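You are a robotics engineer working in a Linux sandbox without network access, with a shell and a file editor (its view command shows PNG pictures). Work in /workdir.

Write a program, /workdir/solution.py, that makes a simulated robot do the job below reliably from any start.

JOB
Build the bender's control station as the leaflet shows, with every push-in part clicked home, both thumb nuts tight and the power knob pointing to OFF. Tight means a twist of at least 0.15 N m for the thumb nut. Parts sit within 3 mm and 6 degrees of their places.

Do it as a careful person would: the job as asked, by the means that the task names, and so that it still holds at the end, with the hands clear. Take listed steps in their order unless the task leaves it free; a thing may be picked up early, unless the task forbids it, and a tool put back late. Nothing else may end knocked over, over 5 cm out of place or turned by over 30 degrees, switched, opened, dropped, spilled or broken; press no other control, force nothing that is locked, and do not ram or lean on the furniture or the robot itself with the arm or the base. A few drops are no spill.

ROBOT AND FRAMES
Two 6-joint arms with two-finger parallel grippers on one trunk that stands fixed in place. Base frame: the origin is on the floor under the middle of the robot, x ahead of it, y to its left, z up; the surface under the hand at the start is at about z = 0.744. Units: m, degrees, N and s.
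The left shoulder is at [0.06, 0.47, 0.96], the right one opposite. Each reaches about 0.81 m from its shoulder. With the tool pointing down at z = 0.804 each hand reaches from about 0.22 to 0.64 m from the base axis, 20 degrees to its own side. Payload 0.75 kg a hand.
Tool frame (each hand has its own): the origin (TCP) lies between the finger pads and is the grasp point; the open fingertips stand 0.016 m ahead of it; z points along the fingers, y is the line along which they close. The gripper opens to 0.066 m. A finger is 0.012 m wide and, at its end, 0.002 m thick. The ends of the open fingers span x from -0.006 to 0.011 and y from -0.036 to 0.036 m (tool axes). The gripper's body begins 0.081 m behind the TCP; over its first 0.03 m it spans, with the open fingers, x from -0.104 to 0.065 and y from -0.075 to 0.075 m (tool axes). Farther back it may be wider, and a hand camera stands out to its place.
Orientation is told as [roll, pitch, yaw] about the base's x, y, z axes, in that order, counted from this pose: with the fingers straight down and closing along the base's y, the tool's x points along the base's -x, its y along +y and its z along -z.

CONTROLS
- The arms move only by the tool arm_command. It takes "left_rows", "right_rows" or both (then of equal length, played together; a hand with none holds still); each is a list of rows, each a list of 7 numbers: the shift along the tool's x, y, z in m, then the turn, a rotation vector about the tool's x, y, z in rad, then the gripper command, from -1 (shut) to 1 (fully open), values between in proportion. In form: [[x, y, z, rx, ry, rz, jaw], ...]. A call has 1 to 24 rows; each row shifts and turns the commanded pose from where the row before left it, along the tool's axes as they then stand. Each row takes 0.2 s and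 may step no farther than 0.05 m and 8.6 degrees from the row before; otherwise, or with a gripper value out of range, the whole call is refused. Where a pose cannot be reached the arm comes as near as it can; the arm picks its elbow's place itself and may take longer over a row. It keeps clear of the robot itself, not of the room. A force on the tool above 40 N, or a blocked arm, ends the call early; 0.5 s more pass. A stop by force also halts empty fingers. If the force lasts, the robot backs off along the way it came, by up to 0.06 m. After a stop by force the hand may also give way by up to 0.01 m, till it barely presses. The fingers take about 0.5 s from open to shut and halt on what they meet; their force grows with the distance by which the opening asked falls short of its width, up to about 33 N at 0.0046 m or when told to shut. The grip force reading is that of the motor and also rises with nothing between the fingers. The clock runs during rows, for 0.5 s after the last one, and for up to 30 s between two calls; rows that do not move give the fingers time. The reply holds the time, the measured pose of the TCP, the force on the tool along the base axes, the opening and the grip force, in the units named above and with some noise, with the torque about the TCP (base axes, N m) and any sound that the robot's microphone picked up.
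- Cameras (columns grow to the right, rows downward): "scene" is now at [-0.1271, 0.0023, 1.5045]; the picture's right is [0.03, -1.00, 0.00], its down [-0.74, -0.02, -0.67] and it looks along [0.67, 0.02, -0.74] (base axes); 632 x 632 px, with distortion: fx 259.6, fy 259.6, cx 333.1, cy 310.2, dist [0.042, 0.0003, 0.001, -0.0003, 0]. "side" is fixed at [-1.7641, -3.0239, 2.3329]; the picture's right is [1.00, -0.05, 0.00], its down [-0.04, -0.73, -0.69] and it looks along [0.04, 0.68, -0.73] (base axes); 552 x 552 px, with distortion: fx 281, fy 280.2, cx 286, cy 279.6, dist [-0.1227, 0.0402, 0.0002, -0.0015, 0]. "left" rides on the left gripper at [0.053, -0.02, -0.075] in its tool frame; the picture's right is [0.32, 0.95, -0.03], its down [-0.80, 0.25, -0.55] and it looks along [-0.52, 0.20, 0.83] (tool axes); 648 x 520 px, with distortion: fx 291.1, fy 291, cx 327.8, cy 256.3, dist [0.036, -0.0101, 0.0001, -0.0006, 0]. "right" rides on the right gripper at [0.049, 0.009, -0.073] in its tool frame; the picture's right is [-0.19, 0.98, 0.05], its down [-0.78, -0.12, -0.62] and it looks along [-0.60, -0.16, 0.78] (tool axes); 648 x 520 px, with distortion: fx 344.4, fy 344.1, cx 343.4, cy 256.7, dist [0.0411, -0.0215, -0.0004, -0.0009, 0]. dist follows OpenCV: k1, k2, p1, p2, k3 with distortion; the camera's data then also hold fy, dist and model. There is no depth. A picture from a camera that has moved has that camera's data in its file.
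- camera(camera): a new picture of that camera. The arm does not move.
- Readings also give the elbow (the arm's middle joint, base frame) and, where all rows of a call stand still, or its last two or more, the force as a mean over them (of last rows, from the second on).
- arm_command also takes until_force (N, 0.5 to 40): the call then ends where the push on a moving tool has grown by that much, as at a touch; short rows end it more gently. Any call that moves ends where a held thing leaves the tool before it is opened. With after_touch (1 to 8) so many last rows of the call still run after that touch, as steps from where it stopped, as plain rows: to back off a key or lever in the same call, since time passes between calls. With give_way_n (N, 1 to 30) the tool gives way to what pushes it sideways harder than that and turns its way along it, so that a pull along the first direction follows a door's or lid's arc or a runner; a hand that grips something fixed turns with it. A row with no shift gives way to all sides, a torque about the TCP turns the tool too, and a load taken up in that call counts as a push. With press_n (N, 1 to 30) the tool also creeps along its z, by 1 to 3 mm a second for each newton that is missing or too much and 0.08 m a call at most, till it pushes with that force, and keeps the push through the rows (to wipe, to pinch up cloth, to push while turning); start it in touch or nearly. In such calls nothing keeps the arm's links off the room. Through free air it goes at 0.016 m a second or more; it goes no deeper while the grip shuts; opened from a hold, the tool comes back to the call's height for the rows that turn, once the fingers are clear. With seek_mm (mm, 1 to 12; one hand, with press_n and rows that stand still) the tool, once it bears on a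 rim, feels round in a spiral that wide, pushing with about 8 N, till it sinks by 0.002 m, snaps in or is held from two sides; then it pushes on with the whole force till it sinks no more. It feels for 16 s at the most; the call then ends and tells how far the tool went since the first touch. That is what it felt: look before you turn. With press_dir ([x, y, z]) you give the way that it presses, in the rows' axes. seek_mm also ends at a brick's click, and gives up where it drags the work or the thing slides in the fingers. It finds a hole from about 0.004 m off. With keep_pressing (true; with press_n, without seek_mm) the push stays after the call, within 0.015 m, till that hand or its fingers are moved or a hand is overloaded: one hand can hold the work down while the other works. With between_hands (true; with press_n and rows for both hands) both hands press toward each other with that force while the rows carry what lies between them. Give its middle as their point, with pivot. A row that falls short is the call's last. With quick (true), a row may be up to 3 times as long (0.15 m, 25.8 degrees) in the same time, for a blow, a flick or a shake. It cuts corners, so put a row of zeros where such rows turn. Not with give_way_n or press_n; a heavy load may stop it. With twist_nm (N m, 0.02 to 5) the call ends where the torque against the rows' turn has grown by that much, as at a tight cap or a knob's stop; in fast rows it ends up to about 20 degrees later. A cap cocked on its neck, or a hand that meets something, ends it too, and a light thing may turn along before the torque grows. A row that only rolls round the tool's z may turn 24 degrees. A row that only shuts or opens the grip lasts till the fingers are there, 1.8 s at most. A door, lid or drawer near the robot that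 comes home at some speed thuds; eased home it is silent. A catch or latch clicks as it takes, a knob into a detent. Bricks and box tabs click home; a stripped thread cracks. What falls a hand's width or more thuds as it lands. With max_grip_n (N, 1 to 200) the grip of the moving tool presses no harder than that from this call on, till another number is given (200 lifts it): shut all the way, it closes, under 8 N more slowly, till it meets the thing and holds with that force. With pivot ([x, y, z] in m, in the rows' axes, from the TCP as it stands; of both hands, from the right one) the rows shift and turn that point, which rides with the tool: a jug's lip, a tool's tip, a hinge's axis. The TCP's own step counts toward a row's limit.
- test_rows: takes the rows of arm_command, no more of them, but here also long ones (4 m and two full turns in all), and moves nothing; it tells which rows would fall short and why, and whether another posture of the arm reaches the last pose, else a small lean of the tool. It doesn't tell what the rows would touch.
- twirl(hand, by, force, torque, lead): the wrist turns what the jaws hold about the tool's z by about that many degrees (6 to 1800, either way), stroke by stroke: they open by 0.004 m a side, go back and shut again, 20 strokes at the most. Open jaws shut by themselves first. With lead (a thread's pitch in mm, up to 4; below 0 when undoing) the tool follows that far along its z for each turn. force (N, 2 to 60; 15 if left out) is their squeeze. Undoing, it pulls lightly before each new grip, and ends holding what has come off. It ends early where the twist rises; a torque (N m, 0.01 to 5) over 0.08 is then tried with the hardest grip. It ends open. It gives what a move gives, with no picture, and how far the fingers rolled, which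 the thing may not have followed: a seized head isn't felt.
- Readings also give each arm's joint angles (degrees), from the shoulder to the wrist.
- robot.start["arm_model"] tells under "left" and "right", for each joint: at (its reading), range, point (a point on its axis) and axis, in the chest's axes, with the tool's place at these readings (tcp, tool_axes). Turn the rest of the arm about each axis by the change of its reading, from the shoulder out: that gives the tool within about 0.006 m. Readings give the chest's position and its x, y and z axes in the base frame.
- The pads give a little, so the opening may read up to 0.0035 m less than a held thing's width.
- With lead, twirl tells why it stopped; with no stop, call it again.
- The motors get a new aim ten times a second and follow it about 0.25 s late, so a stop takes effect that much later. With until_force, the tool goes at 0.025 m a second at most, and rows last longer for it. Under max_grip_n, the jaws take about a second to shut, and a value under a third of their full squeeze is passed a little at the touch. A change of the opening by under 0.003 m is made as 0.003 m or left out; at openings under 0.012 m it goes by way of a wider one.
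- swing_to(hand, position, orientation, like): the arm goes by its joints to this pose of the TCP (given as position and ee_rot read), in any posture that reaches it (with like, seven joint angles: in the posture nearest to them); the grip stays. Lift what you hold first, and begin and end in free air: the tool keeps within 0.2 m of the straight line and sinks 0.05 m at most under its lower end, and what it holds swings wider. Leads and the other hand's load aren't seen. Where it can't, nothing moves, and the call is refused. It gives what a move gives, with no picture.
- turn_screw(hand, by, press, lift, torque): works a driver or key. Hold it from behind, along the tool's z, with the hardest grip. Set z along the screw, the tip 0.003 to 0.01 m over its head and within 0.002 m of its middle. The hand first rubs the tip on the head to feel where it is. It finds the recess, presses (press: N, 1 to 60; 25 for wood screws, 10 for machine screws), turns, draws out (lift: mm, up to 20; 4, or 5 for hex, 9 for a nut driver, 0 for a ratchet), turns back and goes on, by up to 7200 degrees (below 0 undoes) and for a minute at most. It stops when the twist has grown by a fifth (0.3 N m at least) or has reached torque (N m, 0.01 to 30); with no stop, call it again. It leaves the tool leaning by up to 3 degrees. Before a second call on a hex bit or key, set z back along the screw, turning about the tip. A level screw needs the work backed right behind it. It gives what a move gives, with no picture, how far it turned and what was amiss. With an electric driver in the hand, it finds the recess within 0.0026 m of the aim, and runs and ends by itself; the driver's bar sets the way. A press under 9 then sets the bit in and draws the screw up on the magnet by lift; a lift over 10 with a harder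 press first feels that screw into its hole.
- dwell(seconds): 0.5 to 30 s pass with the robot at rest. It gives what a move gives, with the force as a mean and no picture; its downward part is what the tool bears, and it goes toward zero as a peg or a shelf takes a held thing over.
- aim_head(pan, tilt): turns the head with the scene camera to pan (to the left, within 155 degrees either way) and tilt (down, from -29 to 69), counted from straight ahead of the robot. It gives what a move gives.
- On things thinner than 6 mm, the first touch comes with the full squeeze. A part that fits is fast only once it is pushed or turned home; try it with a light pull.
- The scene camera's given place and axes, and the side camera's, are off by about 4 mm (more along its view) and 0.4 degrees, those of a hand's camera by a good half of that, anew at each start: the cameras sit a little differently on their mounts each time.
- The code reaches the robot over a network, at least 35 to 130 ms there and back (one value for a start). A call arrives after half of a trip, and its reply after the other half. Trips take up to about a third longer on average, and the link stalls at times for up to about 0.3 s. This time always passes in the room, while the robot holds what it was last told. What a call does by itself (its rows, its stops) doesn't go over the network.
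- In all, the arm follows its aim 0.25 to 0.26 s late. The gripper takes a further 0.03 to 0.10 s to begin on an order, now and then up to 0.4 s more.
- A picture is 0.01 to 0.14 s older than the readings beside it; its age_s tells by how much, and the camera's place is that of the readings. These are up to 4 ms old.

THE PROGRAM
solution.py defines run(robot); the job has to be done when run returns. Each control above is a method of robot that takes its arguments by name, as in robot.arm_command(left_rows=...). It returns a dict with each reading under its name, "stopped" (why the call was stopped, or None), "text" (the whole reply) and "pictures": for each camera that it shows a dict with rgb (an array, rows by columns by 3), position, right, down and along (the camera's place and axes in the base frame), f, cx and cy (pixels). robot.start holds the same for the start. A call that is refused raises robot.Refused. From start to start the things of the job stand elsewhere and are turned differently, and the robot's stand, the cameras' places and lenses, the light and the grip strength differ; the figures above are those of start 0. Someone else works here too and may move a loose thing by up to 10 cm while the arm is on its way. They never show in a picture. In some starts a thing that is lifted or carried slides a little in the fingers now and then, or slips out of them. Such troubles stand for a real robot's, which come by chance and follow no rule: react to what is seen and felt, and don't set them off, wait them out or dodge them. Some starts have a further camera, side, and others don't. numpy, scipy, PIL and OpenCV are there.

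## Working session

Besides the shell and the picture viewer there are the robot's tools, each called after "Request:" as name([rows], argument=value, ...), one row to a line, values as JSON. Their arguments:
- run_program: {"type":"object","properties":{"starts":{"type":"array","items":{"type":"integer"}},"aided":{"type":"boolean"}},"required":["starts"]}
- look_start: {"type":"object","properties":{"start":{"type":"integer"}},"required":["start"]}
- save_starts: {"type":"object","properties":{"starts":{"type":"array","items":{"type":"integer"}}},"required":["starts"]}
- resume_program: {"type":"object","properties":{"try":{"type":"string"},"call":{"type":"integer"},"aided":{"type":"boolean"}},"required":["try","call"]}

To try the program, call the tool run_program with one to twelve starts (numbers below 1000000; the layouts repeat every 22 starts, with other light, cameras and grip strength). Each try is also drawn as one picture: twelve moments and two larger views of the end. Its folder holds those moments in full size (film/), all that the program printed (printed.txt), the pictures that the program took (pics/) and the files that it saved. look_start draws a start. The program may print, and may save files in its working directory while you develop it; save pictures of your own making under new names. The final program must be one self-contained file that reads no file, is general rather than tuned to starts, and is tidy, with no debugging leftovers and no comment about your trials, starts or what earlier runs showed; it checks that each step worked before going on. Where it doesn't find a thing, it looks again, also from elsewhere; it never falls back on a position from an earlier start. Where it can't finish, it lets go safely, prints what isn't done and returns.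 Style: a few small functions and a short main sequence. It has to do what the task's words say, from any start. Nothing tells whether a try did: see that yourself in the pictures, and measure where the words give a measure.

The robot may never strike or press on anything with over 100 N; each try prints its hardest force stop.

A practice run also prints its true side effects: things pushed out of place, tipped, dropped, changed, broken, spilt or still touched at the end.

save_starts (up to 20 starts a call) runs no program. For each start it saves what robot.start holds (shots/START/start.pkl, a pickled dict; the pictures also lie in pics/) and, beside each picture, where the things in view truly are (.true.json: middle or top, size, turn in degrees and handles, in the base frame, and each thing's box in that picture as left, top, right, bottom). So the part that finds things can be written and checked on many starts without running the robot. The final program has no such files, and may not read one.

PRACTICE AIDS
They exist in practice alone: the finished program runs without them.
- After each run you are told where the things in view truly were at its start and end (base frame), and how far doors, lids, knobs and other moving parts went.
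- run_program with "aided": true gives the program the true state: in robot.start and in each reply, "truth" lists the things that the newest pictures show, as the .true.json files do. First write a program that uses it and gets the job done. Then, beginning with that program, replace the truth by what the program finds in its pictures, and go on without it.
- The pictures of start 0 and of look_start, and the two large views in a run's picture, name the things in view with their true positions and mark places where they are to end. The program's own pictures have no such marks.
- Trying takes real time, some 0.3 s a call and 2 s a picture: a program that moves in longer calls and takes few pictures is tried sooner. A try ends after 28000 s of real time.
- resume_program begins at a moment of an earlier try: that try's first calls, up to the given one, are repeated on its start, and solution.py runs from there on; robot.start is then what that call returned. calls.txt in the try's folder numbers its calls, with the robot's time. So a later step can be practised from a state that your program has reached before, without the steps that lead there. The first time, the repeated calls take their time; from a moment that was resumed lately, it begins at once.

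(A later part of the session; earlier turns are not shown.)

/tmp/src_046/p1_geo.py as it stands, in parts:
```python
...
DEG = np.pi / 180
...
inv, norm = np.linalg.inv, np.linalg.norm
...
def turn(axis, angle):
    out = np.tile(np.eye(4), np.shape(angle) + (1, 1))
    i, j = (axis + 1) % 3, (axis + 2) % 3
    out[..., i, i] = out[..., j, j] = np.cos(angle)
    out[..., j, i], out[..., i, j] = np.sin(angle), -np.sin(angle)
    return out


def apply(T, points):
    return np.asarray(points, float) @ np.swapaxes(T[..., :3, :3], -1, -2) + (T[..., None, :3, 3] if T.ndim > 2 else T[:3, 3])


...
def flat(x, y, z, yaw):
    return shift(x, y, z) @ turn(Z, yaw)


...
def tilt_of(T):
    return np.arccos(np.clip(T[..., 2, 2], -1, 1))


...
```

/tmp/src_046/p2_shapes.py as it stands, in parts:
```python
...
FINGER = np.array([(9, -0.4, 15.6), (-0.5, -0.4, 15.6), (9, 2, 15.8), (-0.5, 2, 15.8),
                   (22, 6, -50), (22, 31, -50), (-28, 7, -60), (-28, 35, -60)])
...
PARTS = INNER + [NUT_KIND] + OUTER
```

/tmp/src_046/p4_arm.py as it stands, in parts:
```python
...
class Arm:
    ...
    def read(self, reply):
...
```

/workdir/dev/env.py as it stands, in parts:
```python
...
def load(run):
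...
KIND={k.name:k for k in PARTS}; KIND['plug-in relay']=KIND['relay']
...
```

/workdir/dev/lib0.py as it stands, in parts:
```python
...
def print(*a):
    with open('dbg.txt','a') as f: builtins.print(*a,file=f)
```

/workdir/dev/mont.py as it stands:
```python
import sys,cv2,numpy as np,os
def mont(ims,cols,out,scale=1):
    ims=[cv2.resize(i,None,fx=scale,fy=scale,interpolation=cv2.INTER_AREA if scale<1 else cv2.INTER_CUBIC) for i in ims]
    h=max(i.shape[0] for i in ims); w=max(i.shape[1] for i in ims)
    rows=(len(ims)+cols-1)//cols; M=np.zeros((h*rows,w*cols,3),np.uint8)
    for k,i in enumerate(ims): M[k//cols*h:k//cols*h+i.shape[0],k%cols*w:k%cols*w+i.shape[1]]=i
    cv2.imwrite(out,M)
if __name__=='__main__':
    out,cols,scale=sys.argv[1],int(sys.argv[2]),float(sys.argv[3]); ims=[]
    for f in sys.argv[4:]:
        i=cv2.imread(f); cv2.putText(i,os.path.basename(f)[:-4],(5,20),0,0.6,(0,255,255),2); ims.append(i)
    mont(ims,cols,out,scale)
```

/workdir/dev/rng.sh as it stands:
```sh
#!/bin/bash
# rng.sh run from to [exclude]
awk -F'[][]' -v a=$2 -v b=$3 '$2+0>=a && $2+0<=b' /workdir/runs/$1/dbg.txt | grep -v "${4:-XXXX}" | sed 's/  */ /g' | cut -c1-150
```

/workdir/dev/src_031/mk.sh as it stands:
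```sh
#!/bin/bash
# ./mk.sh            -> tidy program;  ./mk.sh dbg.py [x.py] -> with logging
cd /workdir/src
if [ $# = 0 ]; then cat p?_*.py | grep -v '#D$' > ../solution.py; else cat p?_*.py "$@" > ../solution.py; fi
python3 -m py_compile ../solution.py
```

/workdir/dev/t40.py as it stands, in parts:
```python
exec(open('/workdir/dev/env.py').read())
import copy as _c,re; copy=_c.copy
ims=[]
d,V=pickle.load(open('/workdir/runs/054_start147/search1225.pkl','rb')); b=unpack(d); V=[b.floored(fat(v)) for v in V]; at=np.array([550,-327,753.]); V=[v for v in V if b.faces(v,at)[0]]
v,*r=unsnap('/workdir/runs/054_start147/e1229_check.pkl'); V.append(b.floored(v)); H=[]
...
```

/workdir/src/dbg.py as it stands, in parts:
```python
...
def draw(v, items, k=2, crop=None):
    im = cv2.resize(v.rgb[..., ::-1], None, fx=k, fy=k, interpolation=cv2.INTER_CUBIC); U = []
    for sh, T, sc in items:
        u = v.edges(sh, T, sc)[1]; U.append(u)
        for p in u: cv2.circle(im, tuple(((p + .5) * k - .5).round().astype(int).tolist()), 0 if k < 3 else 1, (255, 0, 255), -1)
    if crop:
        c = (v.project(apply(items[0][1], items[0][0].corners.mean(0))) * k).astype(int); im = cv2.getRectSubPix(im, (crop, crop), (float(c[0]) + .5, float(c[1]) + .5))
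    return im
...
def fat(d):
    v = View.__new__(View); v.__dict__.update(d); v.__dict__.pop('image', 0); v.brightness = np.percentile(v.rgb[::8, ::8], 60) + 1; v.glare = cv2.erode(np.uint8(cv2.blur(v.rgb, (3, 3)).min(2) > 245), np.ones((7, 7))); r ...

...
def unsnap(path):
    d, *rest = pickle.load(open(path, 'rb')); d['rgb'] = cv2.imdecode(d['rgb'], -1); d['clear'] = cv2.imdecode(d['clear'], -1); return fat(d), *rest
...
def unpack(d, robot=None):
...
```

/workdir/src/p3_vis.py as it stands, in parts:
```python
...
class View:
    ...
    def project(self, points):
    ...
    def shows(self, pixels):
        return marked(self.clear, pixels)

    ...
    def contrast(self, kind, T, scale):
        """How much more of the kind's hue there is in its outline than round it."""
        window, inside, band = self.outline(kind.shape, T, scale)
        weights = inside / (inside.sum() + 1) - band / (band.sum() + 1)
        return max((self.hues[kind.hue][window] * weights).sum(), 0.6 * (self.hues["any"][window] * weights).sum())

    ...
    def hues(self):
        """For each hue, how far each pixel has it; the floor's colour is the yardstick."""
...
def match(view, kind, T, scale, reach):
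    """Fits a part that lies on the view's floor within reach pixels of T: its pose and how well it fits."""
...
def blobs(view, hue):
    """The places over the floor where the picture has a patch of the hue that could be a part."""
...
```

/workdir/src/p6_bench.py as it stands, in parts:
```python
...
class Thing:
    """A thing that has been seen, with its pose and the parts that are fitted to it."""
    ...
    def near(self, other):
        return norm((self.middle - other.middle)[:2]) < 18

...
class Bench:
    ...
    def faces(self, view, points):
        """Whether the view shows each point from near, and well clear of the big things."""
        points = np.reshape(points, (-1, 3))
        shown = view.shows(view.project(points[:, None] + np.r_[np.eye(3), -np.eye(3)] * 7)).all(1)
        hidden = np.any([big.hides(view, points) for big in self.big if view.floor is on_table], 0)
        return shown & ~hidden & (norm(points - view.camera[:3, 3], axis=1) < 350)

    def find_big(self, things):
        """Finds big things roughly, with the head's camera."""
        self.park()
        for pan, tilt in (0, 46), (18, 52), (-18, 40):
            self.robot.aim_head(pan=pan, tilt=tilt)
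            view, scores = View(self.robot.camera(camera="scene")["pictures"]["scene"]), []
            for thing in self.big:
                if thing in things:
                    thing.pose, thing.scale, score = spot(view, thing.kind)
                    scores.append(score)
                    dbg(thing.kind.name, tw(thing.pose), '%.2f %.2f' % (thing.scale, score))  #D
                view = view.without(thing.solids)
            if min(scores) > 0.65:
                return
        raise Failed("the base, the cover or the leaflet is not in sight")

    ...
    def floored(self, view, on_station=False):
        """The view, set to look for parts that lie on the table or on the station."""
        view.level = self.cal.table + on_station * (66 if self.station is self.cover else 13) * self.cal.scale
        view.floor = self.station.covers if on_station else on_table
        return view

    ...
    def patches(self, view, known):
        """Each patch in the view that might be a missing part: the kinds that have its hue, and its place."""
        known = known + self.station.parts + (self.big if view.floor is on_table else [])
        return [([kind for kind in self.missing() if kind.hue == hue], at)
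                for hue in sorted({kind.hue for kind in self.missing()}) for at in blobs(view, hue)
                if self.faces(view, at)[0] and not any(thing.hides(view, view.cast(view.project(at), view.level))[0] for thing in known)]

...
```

View /tmp/m.png

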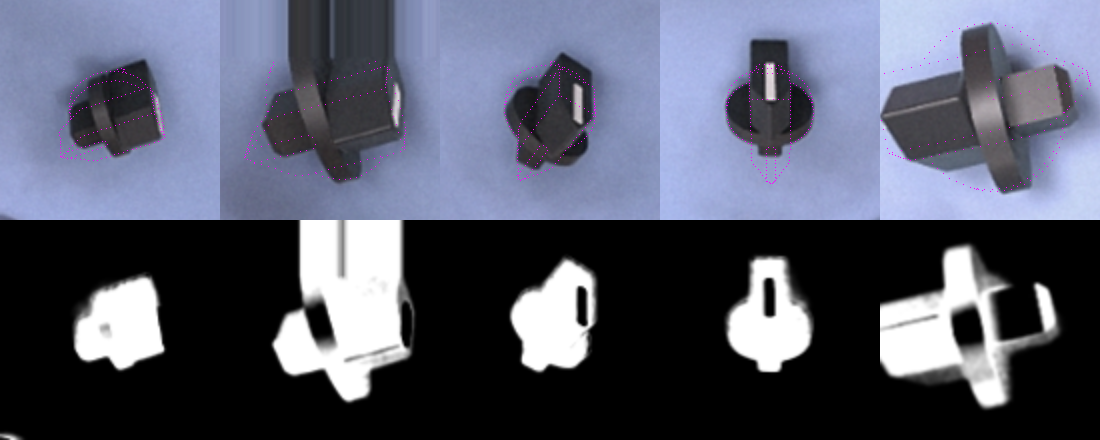

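```bash
cd /workdir/dev; cat > t48.py <<'E'
exec(open('/workdir/dev/env.py').read())
import copy as _c,re; copy=_c.copy
for k in PARTS:
    weights = [ConvexHull(solid).volume for solid in k.shape.solids]
    corners = k.shape.corners - np.average([solid.mean(0) for solid in k.shape.solids], 0, weights); out=[]
    for q in range(max(4//k.turns,1)):
        h=-apply(turn(X,np.arange(181)*DEG)@turn(Z,q*np.pi/2),corners)[...,2].min(1)
        out.append([(a,'%.1f'%h[a],max(w for w in (1,2,3,5,9) if h[a]<=h[max(a-w,0):a+w+1].min())) for a in range(10,171) if h[a]<=h[a-1:a+2].min()])
    print(k.name,out)
ims=[]
for run,at,n in ('054_start147',(614,-377,753),1187),('054_start137',(411,379,744),1371):
    b=unpack(pickle.load(open(f'/workdir/runs/{run}/c{n}.pkl','rb'))); L=[]
    for f in sorted(glob.glob(f'/workdir/runs/{run}/e[0-9]*.pkl')):
        m=int(f.split('/e')[-1][:4]); v,*r=unsnap(f); p=np.array(at,float)
        if m<=n and v.shows(v.project(p)) and apply(inv(v.camera),p)[2]>50 and norm(p-v.camera[:3,3])<480: im=cv2.getRectSubPix(v.rgb[...,::-1].copy(),(150,150),tuple(map(float,v.project(p)))); cv2.putText(im,str(m),(2,14),0,.5,(255,0,255),2); L.append(im)
    ims+=([L[0]*0]*8+L)[-8:]
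mont(ims,8,'/tmp/m.png')
E
python3 t48.py; ./rng.sh 054_start147 1175 1188;  ./rng.sh 054_start137 1355 1372; ./rng.sh 054_start144 1 705 "measure\|cand.*tilt [1-9]" | grep "cand\|LIFT\|DRAG\|TROUBLE\|search\|put\|check relay" | cut -c1-75 | tail -16
```

```text
relay [[(90, '10.9', 9)], [(90, '13.3', 9)]]
fuse carrier [[(90, '13.8', 9)], [(90, '6.4', 9)]]
green contact block [[(90, '13.7', 9), (147, '18.7', 9)], [(90, '7.7', 9)]]
red contact block [[(90, '13.7', 9), (147, '18.7', 9)], [(90, '7.7', 9)]]
thumb nut [[(46, '11.7', 9), (90, '12.0', 9)]]
pilot bulb [[(90, '6.2', 9)]]
lamp lens [[(90, '13.0', 9), (125, '13.5', 9)]]
power knob [[(59, '15.4', 9), (71, '15.6', 5), (90, '16.1', 5)], [(49, '14.4', 9), (122, '11.5', 9)], [(54, '15.5', 9), (90, '18.3', 5)], [(49, '14.4', 9), (122, '11.5', 9)]]
green button cap [[(77, '11.5', 5), (90, '11.3', 9)]]
black button cap [[(77, '11.5', 5), (90, '11.3', 9)]]
stop button cap [[(63, '17.0', 9), (90, '17.3', 9)]]
[1175] press 4 [-0.4 0.01 2.91] [-1.03 -1.64 7.24]
[1176] press 8 [-0.3 0.11 2.81] [-0.85 -1.33 14.18]
[1177] press 12 [-0.3 0.11 2.81] [-0.63 -1.03 16.01]
[1178] >> heard: snap
[1178] press 16 [-0.2 -0.09 1.71] [ 2.91 4.18 20.56]
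[1181] ===== fit power knob (-67.5, -22, 59.3) cpu 177
[1181] LIFT power knob [ 614. -377. 753.] right lean 0 [ 11. 55. 58. -2. 66. -138.]
[1187] check power knob 0.01 [-1.96 3.28 0. -0. 0. 0.65]
[1187] TROUBLE the power knob is not where it was
[1187] ===== fit power knob (-67.5, -22, 59.3) cpu 179
[1355] wrench -48.8 0.34 [ 2.7 1.5 -0.2] 22.5
[1355] ===== fit pilot bulb (0, 34, 60) cpu 230
[1358] LIFT pilot bulb [414. 380. 744.] left lean 0 [ 15. 27. 116. -1. 38. 11.]
[1365] check pilot bulb 0.84 [-0.69 -0.15 0. -0. 0. 0.27]
[1370] grip [-0.1 -0.09 -0.47 -0.01 -0.04 -0.22] [ 0.9 -0.4 2.5]
[1371] gripped 0.0 of 12.1 [ 0.59 -0.08 1.24 -0.02 0.16 -0.12] N 24.5
[1371] TROUBLE the pilot bulb is not where it was
[1371] ===== fit pilot bulb (0, 34, 60) cpu 231
[300] station search
[396] search 89 views ['fuse carrier']
[422] station search
[528] search 118 views ['fuse carrier']
[554] station search
[554] DRAG base [315. 35. 749. 0. 0. -90.] [] left [-66.86 -24.72 37.34 0. 
[597] LIFT relay [ 673. -181. 770.] right lean 30 [ 30. 63. 43. -18. 47. 30
[601] check relay 0.71 [ 0.14 -0.79 0. -0. -0. -1.5 ]
[635] LIFT relay [686. -97. 770.] right lean 45 [ 35. 67. 40. -22. 30. 28.]
[641] check relay 0.58 [ 0.03 -1.43 0. -0. -0. -1.84]
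[663] put [ 1.94 1.76 -0.62 0.48 -0.61 0.05] [-4.8 -6.6 6.7]
[667] check relay 0.66 [ 2.51 3.41 -0. -0. -0. -1.87]
[668] LIFT relay [478. 73. 770.] left lean 0 [ 43. 57. 49. 0. 77. 160.]
[676] check relay 0.01 [ 6.03 7.77 -0. -0. -0. -0.43]
[676] TROUBLE the relay is not where it was
[704] search 8 views ['relay', 'fuse carrier']
```

View /tmp/m.png

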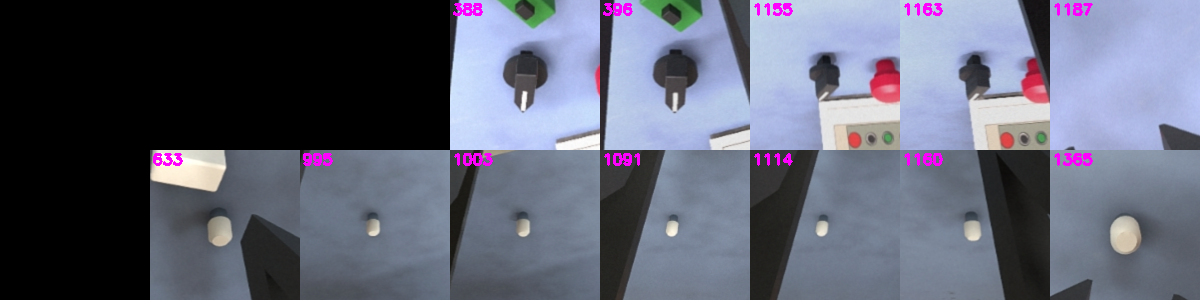

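```bash
cd /workdir/dev; cat > t49.py <<'E'
exec(open('/workdir/dev/env.py').read())
import copy as _c,re; copy=_c.copy
D={}
for run in sorted(glob.glob('/workdir/runs/05[234]*')+glob.glob('/workdir/runs/046*')):
    F=sorted(glob.glob(run+'/e[0-9]*.pkl'))
    for i,f in enumerate(F):
        if 'watch' in f:
            g=[x for x in F[:i] if 'held' in x][-1]; d,kind,guess,T,sc=pickle.load(open(g,'rb')); T=pickle.load(open(f,'rb'))[3]
            G=inv(T)@d['tool']; D.setdefault(kind,[]).append((round(apply(G,FINGER[:4])[:,2].min()-KIND[kind].rim*sc,1),run[-3:],round(sc,2),round(180-tilt_of(G)/DEG)))
for k,L in D.items(): L.sort(); print(k,len(L),'median',L[len(L)//2][0],*['%s/%s/%s/%s'%x for x in L[:(26 if 'bulb' in k else 4)]])
E
python3 t49.py; grep "cand.*fuse.*tilt 0 " ../runs/054_start144/dbg.txt | cut -c1-80; cat > t40.py <<'E'
exec(open('/workdir/dev/env.py').read())
import copy as _c,re; copy=_c.copy
ims=[]
d,V=pickle.load(open('/workdir/runs/054_start144/search528.pkl','rb')); b=unpack(d); V=[b.floored(fat(v)) for v in V]; k=KIND['fuse carrier']; H=[]
for x,y,yaw in (546,-223,112),(488,-165,-46),(528,329,-167):
    T0=flat(x,y,b.cal.table,yaw*DEG); t=Thing(k,T0,b.cal.scale); at=t.middle
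    if any(map(t.near,b.loose)): print([p.kind.name for p in b.loose if p.near(t)]); continue
    for v in V:
      if b.faces(v,at)[0]:
        T,s=match(v,k,T0,b.cal.scale,8); print('%.2f %.2f'%(s,v.contrast(k,T,b.cal.scale)),v.brightness,sum(norm(p-at)<25 for p in blobs(v,'white')),sum(norm(p-at)<25 for _,p in b.patches(v,b.loose)),end='; ')
        c=tuple(map(float,v.project(at))); ims.append(draw(v,[(k.shape,T,b.cal.scale)],1,150)); H.append(cv2.getRectSubPix(np.uint8(np.dstack([v.hues['white']*255]*3)),(150,150),c))
mont(ims[:8]+H[:8],len(ims[:8]),'/tmp/m.png')
E
python3 t40.py
```

```text
relay 92 median 16.4 12.8/901/0.97/8 12.9/144/1.03/1 12.9/144/1.03/30 13.1/145/0.95/8
fuse carrier 184 median 7.9 4.9/121/0.93/15 4.9/138/0.96/8 4.9/906/1.04/23 5.0/121/0.93/23
green contact block 89 median 7.3 3.9/116/0.96/0 4.3/129/0.98/23 4.6/121/0.93/8 5.1/974/0.96/0
red contact block 43 median 7.9 4.1/145/0.95/7 4.1/145/0.95/7 4.5/123/0.95/8 4.5/123/0.95/8
thumb nut 68 median -3.8 -5.7/138/0.96/0 -5.4/144/1.03/0 -5.4/905/1.05/0 -5.2/139/0.97/0
pilot bulb 43 median 4.2 1.4/143/0.93/0 1.4/143/0.93/0 1.4/143/0.93/0 1.9/143/0.93/0 1.9/143/0.93/0 1.9/143/0.93/0 1.9/143/0.93/0 1.9/143/0.93/0 2.0/143/0.93/0 2.1/144/1.03/26 2.5/143/0.93/0 2.6/123/0.95/0 3.0/122/1.03/30 3.0/137/0.97/0 3.1/139/0.97/0 3.1/901/0.97/7 3.6/136/1.04/0 3.7/138/0.96/4 3.8/905/1.05/0 4.0/142/0.95/0 4.0/974/0.96/0 4.2/127/1.02/0 4.3/129/0.98/0 4.3/145/0.95/0 4.4/121/0.93/0 4.4/977/0.97/0
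lamp lens 31 median 3.7 -0.4/905/1.05/0 0.0/124/1.07/0 0.6/112/1.07/0 1.0/136/1.04/30
power knob 33 median 6.9 5.0/977/0.97/0 5.1/142/0.95/15 5.3/139/0.97/23 5.3/139/0.97/23
green button cap 31 median 2.6 -1.2/136/1.04/1 0.2/974/0.96/7 0.8/901/0.97/0 1.2/145/0.95/0
black button cap 30 median 2.1 -2.5/974/0.96/0 0.4/901/0.97/0 0.8/144/1.03/0 0.9/136/1.04/0
stop button cap 30 median 3.7 0.9/974/0.96/0 1.1/119/0.98/23 1.2/136/1.04/4 1.8/129/0.98/23
[274]   cand 0.76 fuse carrier [ 547. -223.  764.] tilt 0 5 True
[274]   cand 0.75 fuse carrier [ 490. -166.  764.] tilt 0 4 True
[1158]   cand 0.72 fuse carrier [534. 324. 765.] tilt 0 7 True
['fuse carrier']
['fuse carrier']
0.68 0.53 115.0 0 0; 0.77 0.91 110.0 0 0; 0.87 0.86 121.0 0 0; 0.87 0.85 130.0 0 0; 
```

View /tmp/m.png

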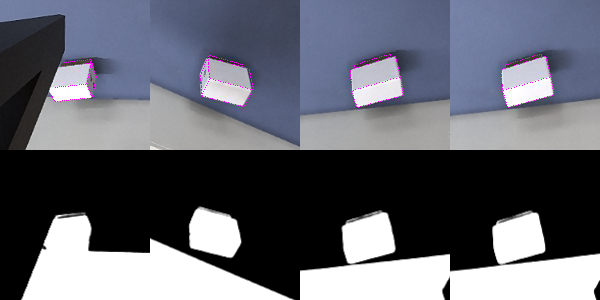

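```bash
cd /workdir/src; ls; wc -l *.py; cat mk.sh; cat p2_shapes.py
```

```text
dbg.py
mk.sh
old
p1_geo.py
p2_shapes.py
p3_vis.py
p4_arm.py
p5_cal.py
p6_bench.py
p7_plan.py
p8_skills.py
p9_main.py
x1.py
x2.py
x3.py
x4.py
   70 dbg.py
  126 p1_geo.py
  181 p2_shapes.py
  267 p3_vis.py
  163 p4_arm.py
   50 p5_cal.py
  281 p6_bench.py
  176 p7_plan.py
  280 p8_skills.py
  117 p9_main.py
    7 x1.py
   30 x2.py
    1 x3.py
   12 x4.py
 1761 total
#!/bin/bash
# ./mk.sh            -> tidy program;  ./mk.sh dbg.py [x.py] -> with logging.  Lines ending #D: debug only; #T: tidy only
cd /workdir/src
if [ $# = 0 ]; then cat p?_*.py | grep -v '#D$' | sed 's/  #T$//' > ../solution.py; else cat p?_*.py "$@" | grep -v '#T$' > ../solution.py; fi
python3 -m py_compile ../solution.py

# ---------------------------------------------------------------- shapes


def rect(width, depth, z, x=0, y=0):
    return np.array([(1, 1, 0), (-1, 1, 0), (-1, -1, 0), (1, -1, 0)]) * [width / 2, depth / 2, 0] + [x, y, z]


def ring(diameter, z, x=0, y=0, n=32):
    a = np.arange(n) * 2 * np.pi / n
    return np.c_[np.cos(a), np.sin(a), 0 * a] * diameter / 2 + [x, y, z]


def box(width, depth, low, high, x=0, y=0):
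    return np.r_[rect(width, depth, low, x, y), rect(width, depth, high, x, y)]


def rod(diameter, low, high, x=0, y=0):
    return np.r_[ring(diameter, low, x, y), ring(diameter, high, x, y)]


class Shape:
    """Convex solids and flat marks, with points along the edges that a camera can see."""

    def __init__(self, solids, marks=(), step=2.0):
        self.solids, self.corners, self.planes, edges = solids, np.vstack(solids), [], []
        for solid in solids:
            hull = ConvexHull(solid)
            self.planes.append(np.unique(hull.equations.round(6), axis=0))
            for (face, k), other in np.ndenumerate(hull.neighbors):
                n1, n2 = hull.equations[[face, other], :3]
                if face < other and n1 @ n2 < 0.99999:
                    edges.append((*solid[np.delete(hull.simplices[face], k)], n1, n2, n1 @ n2 < 0.5))
        for mark in marks:
            edges += [(a, b, (0, 0, 1), (0, 0, 1), True) for a, b in zip(mark, np.roll(mark, 1, 0))]
        rows = []
        for a, b, n1, n2, sharp in edges:
            n = int(np.clip(round(norm(b - a) / step), 1, 60))
            rows += [(*(a + (b - a) * (k + 0.5) / n), *(unit(b - a) * min(norm(b - a) / n, step)), *n1, *n2, sharp)
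                     for k in range(n)]
        self.points, self.runs, self.n1, self.n2, sharp = np.split(np.array(rows), [3, 6, 9, 12], 1)
        self.sharp, self.middle = sharp[:, 0] > 0, (self.corners.min(0) + self.corners.max(0)) / 2

    def hides(self, eye, points, margin=-0.05):
        hidden = np.zeros(len(points), bool)
        for planes in self.planes:
            rate = (points - eye) @ planes[:, :3].T + 1e-9
            cut = (margin - planes[:, :3] @ eye - planes[:, 3]) / rate
            hidden |= np.where(rate < 0, cut, 0).max(1, initial=0) < np.where(rate > 0, cut, 1).min(1, initial=1)
        return hidden

    def visible(self, eye, most):
        front1, front2 = (((eye - self.points) * n).sum(1) > 0 for n in (self.n1, self.n2))
        index = np.flatnonzero((front1 != front2) | (self.sharp & front1))
        index = index[::len(index) // most + 1]
        return index[~self.hides(eye, self.points[index])]


STUDS = [(-100, 32), (100, 32)]
SOCKETS = ([(x, 31, 27.9, 31.9, 18.8, 18.8) for x in (-60, -18)] + [(x, 31, 14.8, 33.8, 8.7, 23.6) for x in (19, 45, 71)]
           + [(x, -26, 22, 30, 12.7, 18.8) for x in (-22.5, 22.5, 67.5)])
COLLARS = [(x, -22) for x in (-22.5, 22.5, 67.5)]
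BASE = Shape([box(240, 120, 0, 4), np.r_[box(232.8, 112.8, 4, 9.2), rect(229, 109, 11)], box(29.2, 29.2, 11, 38.1, -67.5, -24)]
             + [box(w, d, 11, 17.9, x, y) for x, y, w, d, _, _ in SOCKETS]
             + [rod(d, low, high, *at) for at in STUDS for d, low, high in ((11.8, 11, 62.2), (5, 62.2, 73))],
             [rect(w, d, 17.9, x, y) for x, y, _, _, w, d in SOCKETS])
COVER = Shape([box(240, 120, 0, 60), box(23.7, 23.7, 60, 70.7, -67.5, -22), rod(30.1, 60, 62.2, 0, 34), rod(16.8, 62.2, 66.9, 0, 34)]
              + [rod(28.5, 60, 70.8, *at) for at in COLLARS],
              [rect(169.7, 39.8, 60, 0, 35.9), rect(8.7, 14.6, 70.7, -67.5, -22), ring(10.5, 66.9, 0, 34)]
              + [ring(6.7, 60, *at, n=16) for at in STUDS] + [ring(20.6, 70.8, *at) for at in COLLARS])
LEAFLET = Shape([apply(turn(X, 58 * DEG), box(406, 292, -2, 0, 0, 146))], step=5)
LEAFLET_ROOM = [box(430, 200 - y, 0, 2 * y + 20, 0, 95 + y / 2) for y in range(0, 120, 10)]
SURROUNDINGS = [box(175, 1400, 0, 845, 87.5), box(150, 1400, 0, 915, 75), box(1100, 100, 0, 1100, 550, 710)]
FINGER_EDGES = np.array([[(16.03, 17.75, -20.11), (9.1, 2.6, 14.3)], [(7.9, -0.4, 15.3), (1.6, -0.43, 15.3)],
                         [(-1.6, -0.13, 12.2), (-14.58, 3.46, -23.72)]])
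FINGER = np.array([(9, -0.4, 15.6), (-0.5, -0.4, 15.6), (9, 2, 15.8), (-0.5, 2, 15.8),
                   (22, 6, -50), (22, 31, -50), (-28, 7, -60), (-28, 35, -60)])


def on_fingers(points, opening):
    """Points of one finger, on each of the two."""
    return np.stack([(points + [0, opening / 2, 0]) * [1, side, 1] for side in (1, -1)])


RELAY = Shape([box(17.6, 17.6, 0, 8), box(26.6, 21.8, 8, 12), box(26.5, 21.7, 12, 41.7)], step=1.5)
FUSE = Shape([box(7, 23, 0, 8.4), box(12.8, 27.7, 8.4, 30.6)], step=1.5)
BLOCK = Shape([box(11, 18, 0, 8.2), box(15.3, 27.3, 8.2, 31.3), box(5.3, 7.6, 31.3, 37.7)], step=1.5)
CAP = Shape([rod(17, 0, 11.3), np.r_[rod(22.6, 11.3, 20.1), ring(20.2, 22.2)]], [ring(20.2, 22.2)], step=1.5)
STOP = Shape([rod(17.2, 0, 11.5), rod(24, 11.5, 17.2), np.r_[rod(34.6, 17.2, 26.2), ring(23, 32)]], step=1.5)
LENS = Shape([np.r_[rod(26, 0, 19), ring(20, 23.3)]], [ring(20, 23.3)], step=1.5)
BULB = Shape([rod(9.4, 0, 9), np.r_[rod(12.5, 9, 18.2), ring(8.5, 21)]], [ring(8.5, 21)], step=1.5)
POINTER = np.array([(x, y, z) for x, y in ((6, -15.6), (-6, -15.6), (-6, 8.8), (0, 18.8), (6, 8.8)) for z in (16.5, 29.4)])
KNOB = Shape([box(8, 14, 0, 11.5), rod(27.9, 11.5, 16.5), POINTER], [rect(2.7, 15, 29.4, 0, 10.1)], step=1.5)
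NUT = Shape([rod(14, 0, 5.2), rod(24, 5.2, 16.1)], [ring(6.6, 16.1, n=16)], step=1.5)


def finger_points():
    tip, root = FINGER[[[0, 1], [2, 3]]], FINGER[[[4, 6], [5, 7]]]
    edges = tip + np.multiply.outer(np.linspace(0, 1, 13) ** 1.6, root - tip)
    return np.linspace(edges[:, :, 0], edges[:, :, 1], 5).reshape(-1, 3)


def body_points(mount):
    """Points on the gripper's body with its cameras, and on the room that they sweep as the hand draws back."""
    rail, bracket, camera = (grid.reshape(3, -1).T for grid in (
        np.mgrid[-35:35:5j, -100:100:13j, -72:-90:2j], np.mgrid[-104:35:9j, -45:45:6j, -81:-130:2j], np.mgrid[-13:13:3j, -13:13:3j, -22:1:2j]))
    return np.vstack([np.r_[rail, bracket, apply(mount, camera)] - (0, 0, back) for back in (0, 25, 50)])


def centred(tools, points):
    """The tool poses, moved so that the points lie midway between the fingers, and the widths of the points."""
    across = apply(inv(tools), points)[..., 1]
    return tools @ shift(y=(across.min(1) + across.max(1)) / 2), np.ptp(across, axis=1)


FINGER_POINTS, ASKEW = finger_points(), 60


class Kind:
    """A kind of thing: how it looks, where and from which sides it is gripped, and where it goes."""

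    def __init__(self, name, shape, hue, grip=None, turns=24, seats=(), rim=0, sides=range(0, 360, 15)):
        self.name, self.shape, self.hue, self.grip = name, shape, hue, np.array(grip)
        self.sides, self.turns, self.seats, self.rim = np.array(sides) * DEG, turns, seats, rim

    @cached_property
    def rests(self):
        """The ways in which it can lie, upright first."""
        weights = [ConvexHull(solid).volume for solid in self.shape.solids]
        corners = self.shape.corners - np.average([solid.mean(0) for solid in self.shape.solids], 0, weights)
        rests = [np.eye(4), turn(X, np.pi)]
        for quarter in range(max(4 // self.turns, 1)):
            rolled = turn(X, np.arange(181) * DEG) @ turn(Z, quarter * np.pi / 2)
            height = -apply(rolled, corners)[..., 2].min(1)
            rests += [rolled[k] for k in range(45, 131) if height[k] <= height[k - 9:k + 10].min()]
        return rests

    def lying(self, rest, yaw, at, scale):
        """Its pose when it rests on the level of at, with its middle over that point."""
        turned = turn(Z, yaw) @ rest
        x, y, _ = apply(turned, self.shape.middle * scale)
        return pose(at=at) @ shift(-x, -y, -apply(turned, self.shape.corners * scale)[:, 2].min()) @ turned

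    def alike(self, T):
        """The poses that cannot be told from T."""
        return T @ turn(Z, np.arange(self.turns) * 2 * np.pi / self.turns)

    @cache
    def grasps(self, arm, scale):
        """The tool's poses in the thing's frame, side by side; the widths gripped; how poor each hold is."""
        holds = np.array([(-4, 10, 0), (0, 10, 2), (1.5, 10, 5), (-4, 13.5, 8), (1.5, 14.5, 30)])
        side, lean, hold = (a.ravel() for a in np.meshgrid(self.sides, np.arange(-24, 24) * 7.5 * DEG, range(5), indexing="ij"))
        raised, depth, poor = holds[hold].T
        across = np.where((lean == 0) & (self.shape is NUT), 0.5, 4)
        tools = pose(at=self.grip * scale) @ flat(0, 0, raised, side) @ turn(Y, -lean) @ DOWN @ shift(-across, 0, -depth)
        handle = max(k for k, planes in enumerate(self.shape.planes) if (planes @ np.r_[self.grip, 1]).max() < 0)
        tools, widths = centred(tools, self.shape.solids[handle] * scale)
        for k in range(len(tools)):
            points = apply(tools[k], np.r_[on_fingers(FINGER_POINTS, widths[k] + 4).reshape(-1, 3), arm.body]) / scale
            points = points[(abs(points - self.shape.middle) < np.ptp(self.shape.corners, axis=0) / 2 + 2).all(1)]
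            if any(((points @ p[:, :3].T + p[:, 3]).max(1) < 1.5).any() for j, p in enumerate(self.shape.planes) if j != handle):
                poor[k] = np.inf
        askew = np.ptp(self.shape.planes[handle][:, :3] @ tools[:, :3, 1].T, axis=0) < 1.98
        return tools, widths, poor + ASKEW * askew


LEAFLET_KIND = Kind("leaflet", LEAFLET, "any")
BASE_KIND = Kind("base", BASE, "any", (-67.5, -24, 30), 1)
COVER_KIND = Kind("cover", COVER, "any", (22.5, -22, 67.5), 1, [(0, 0, 5.5)], 10.5, (30, 45, 60, 210, 225, 240))
NUT_KIND = Kind("thumb nut", NUT, "amber", (0, 0, 9.5), 24, [(*at, 60) for at in STUDS], rim=8)
INNER = [Kind("relay", RELAY, "amber", (0, 0, 34), 2, [(x, 31, 10) for x in (-60, -18)], 8),
         Kind("fuse carrier", FUSE, "white", (0, 0, 26), 2, [(x, 31, 10) for x in (19, 45, 71)], 8),
         Kind("green contact block", BLOCK, "green", (0, 0, 26), 2, [(x, -26, 10) for x in (-22.5, 22.5)], 8),
         Kind("red contact block", BLOCK, "red", (0, 0, 26), 2, [(67.5, -26, 10)], 8)]
OUTER = [Kind("pilot bulb", BULB, "white", (0, 0, 17), 24, [(0, 34, 60)], rim=7),
         Kind("lamp lens", LENS, "amber", (0, 0, 15), 24, [(0, 34, 62.2)], rim=4.8),
         Kind("power knob", KNOB, "black", (0, -2, 24.5), 1, [(-67.5, -22, 59.3)], 11.5),
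         Kind("green button cap", CAP, "green", (0, 0, 19.5), 24, [(-22.5, -22, 59.3)], rim=11.5),
         Kind("black button cap", CAP, "black", (0, 0, 19.5), 24, [(22.5, -22, 59.3)], rim=11.5),
         Kind("stop button cap", STOP, "red", (0, 0, 25), 24, [(67.5, -22, 59.3)], rim=11.5)]
PARTS = INNER + [NUT_KIND] + OUTER
```

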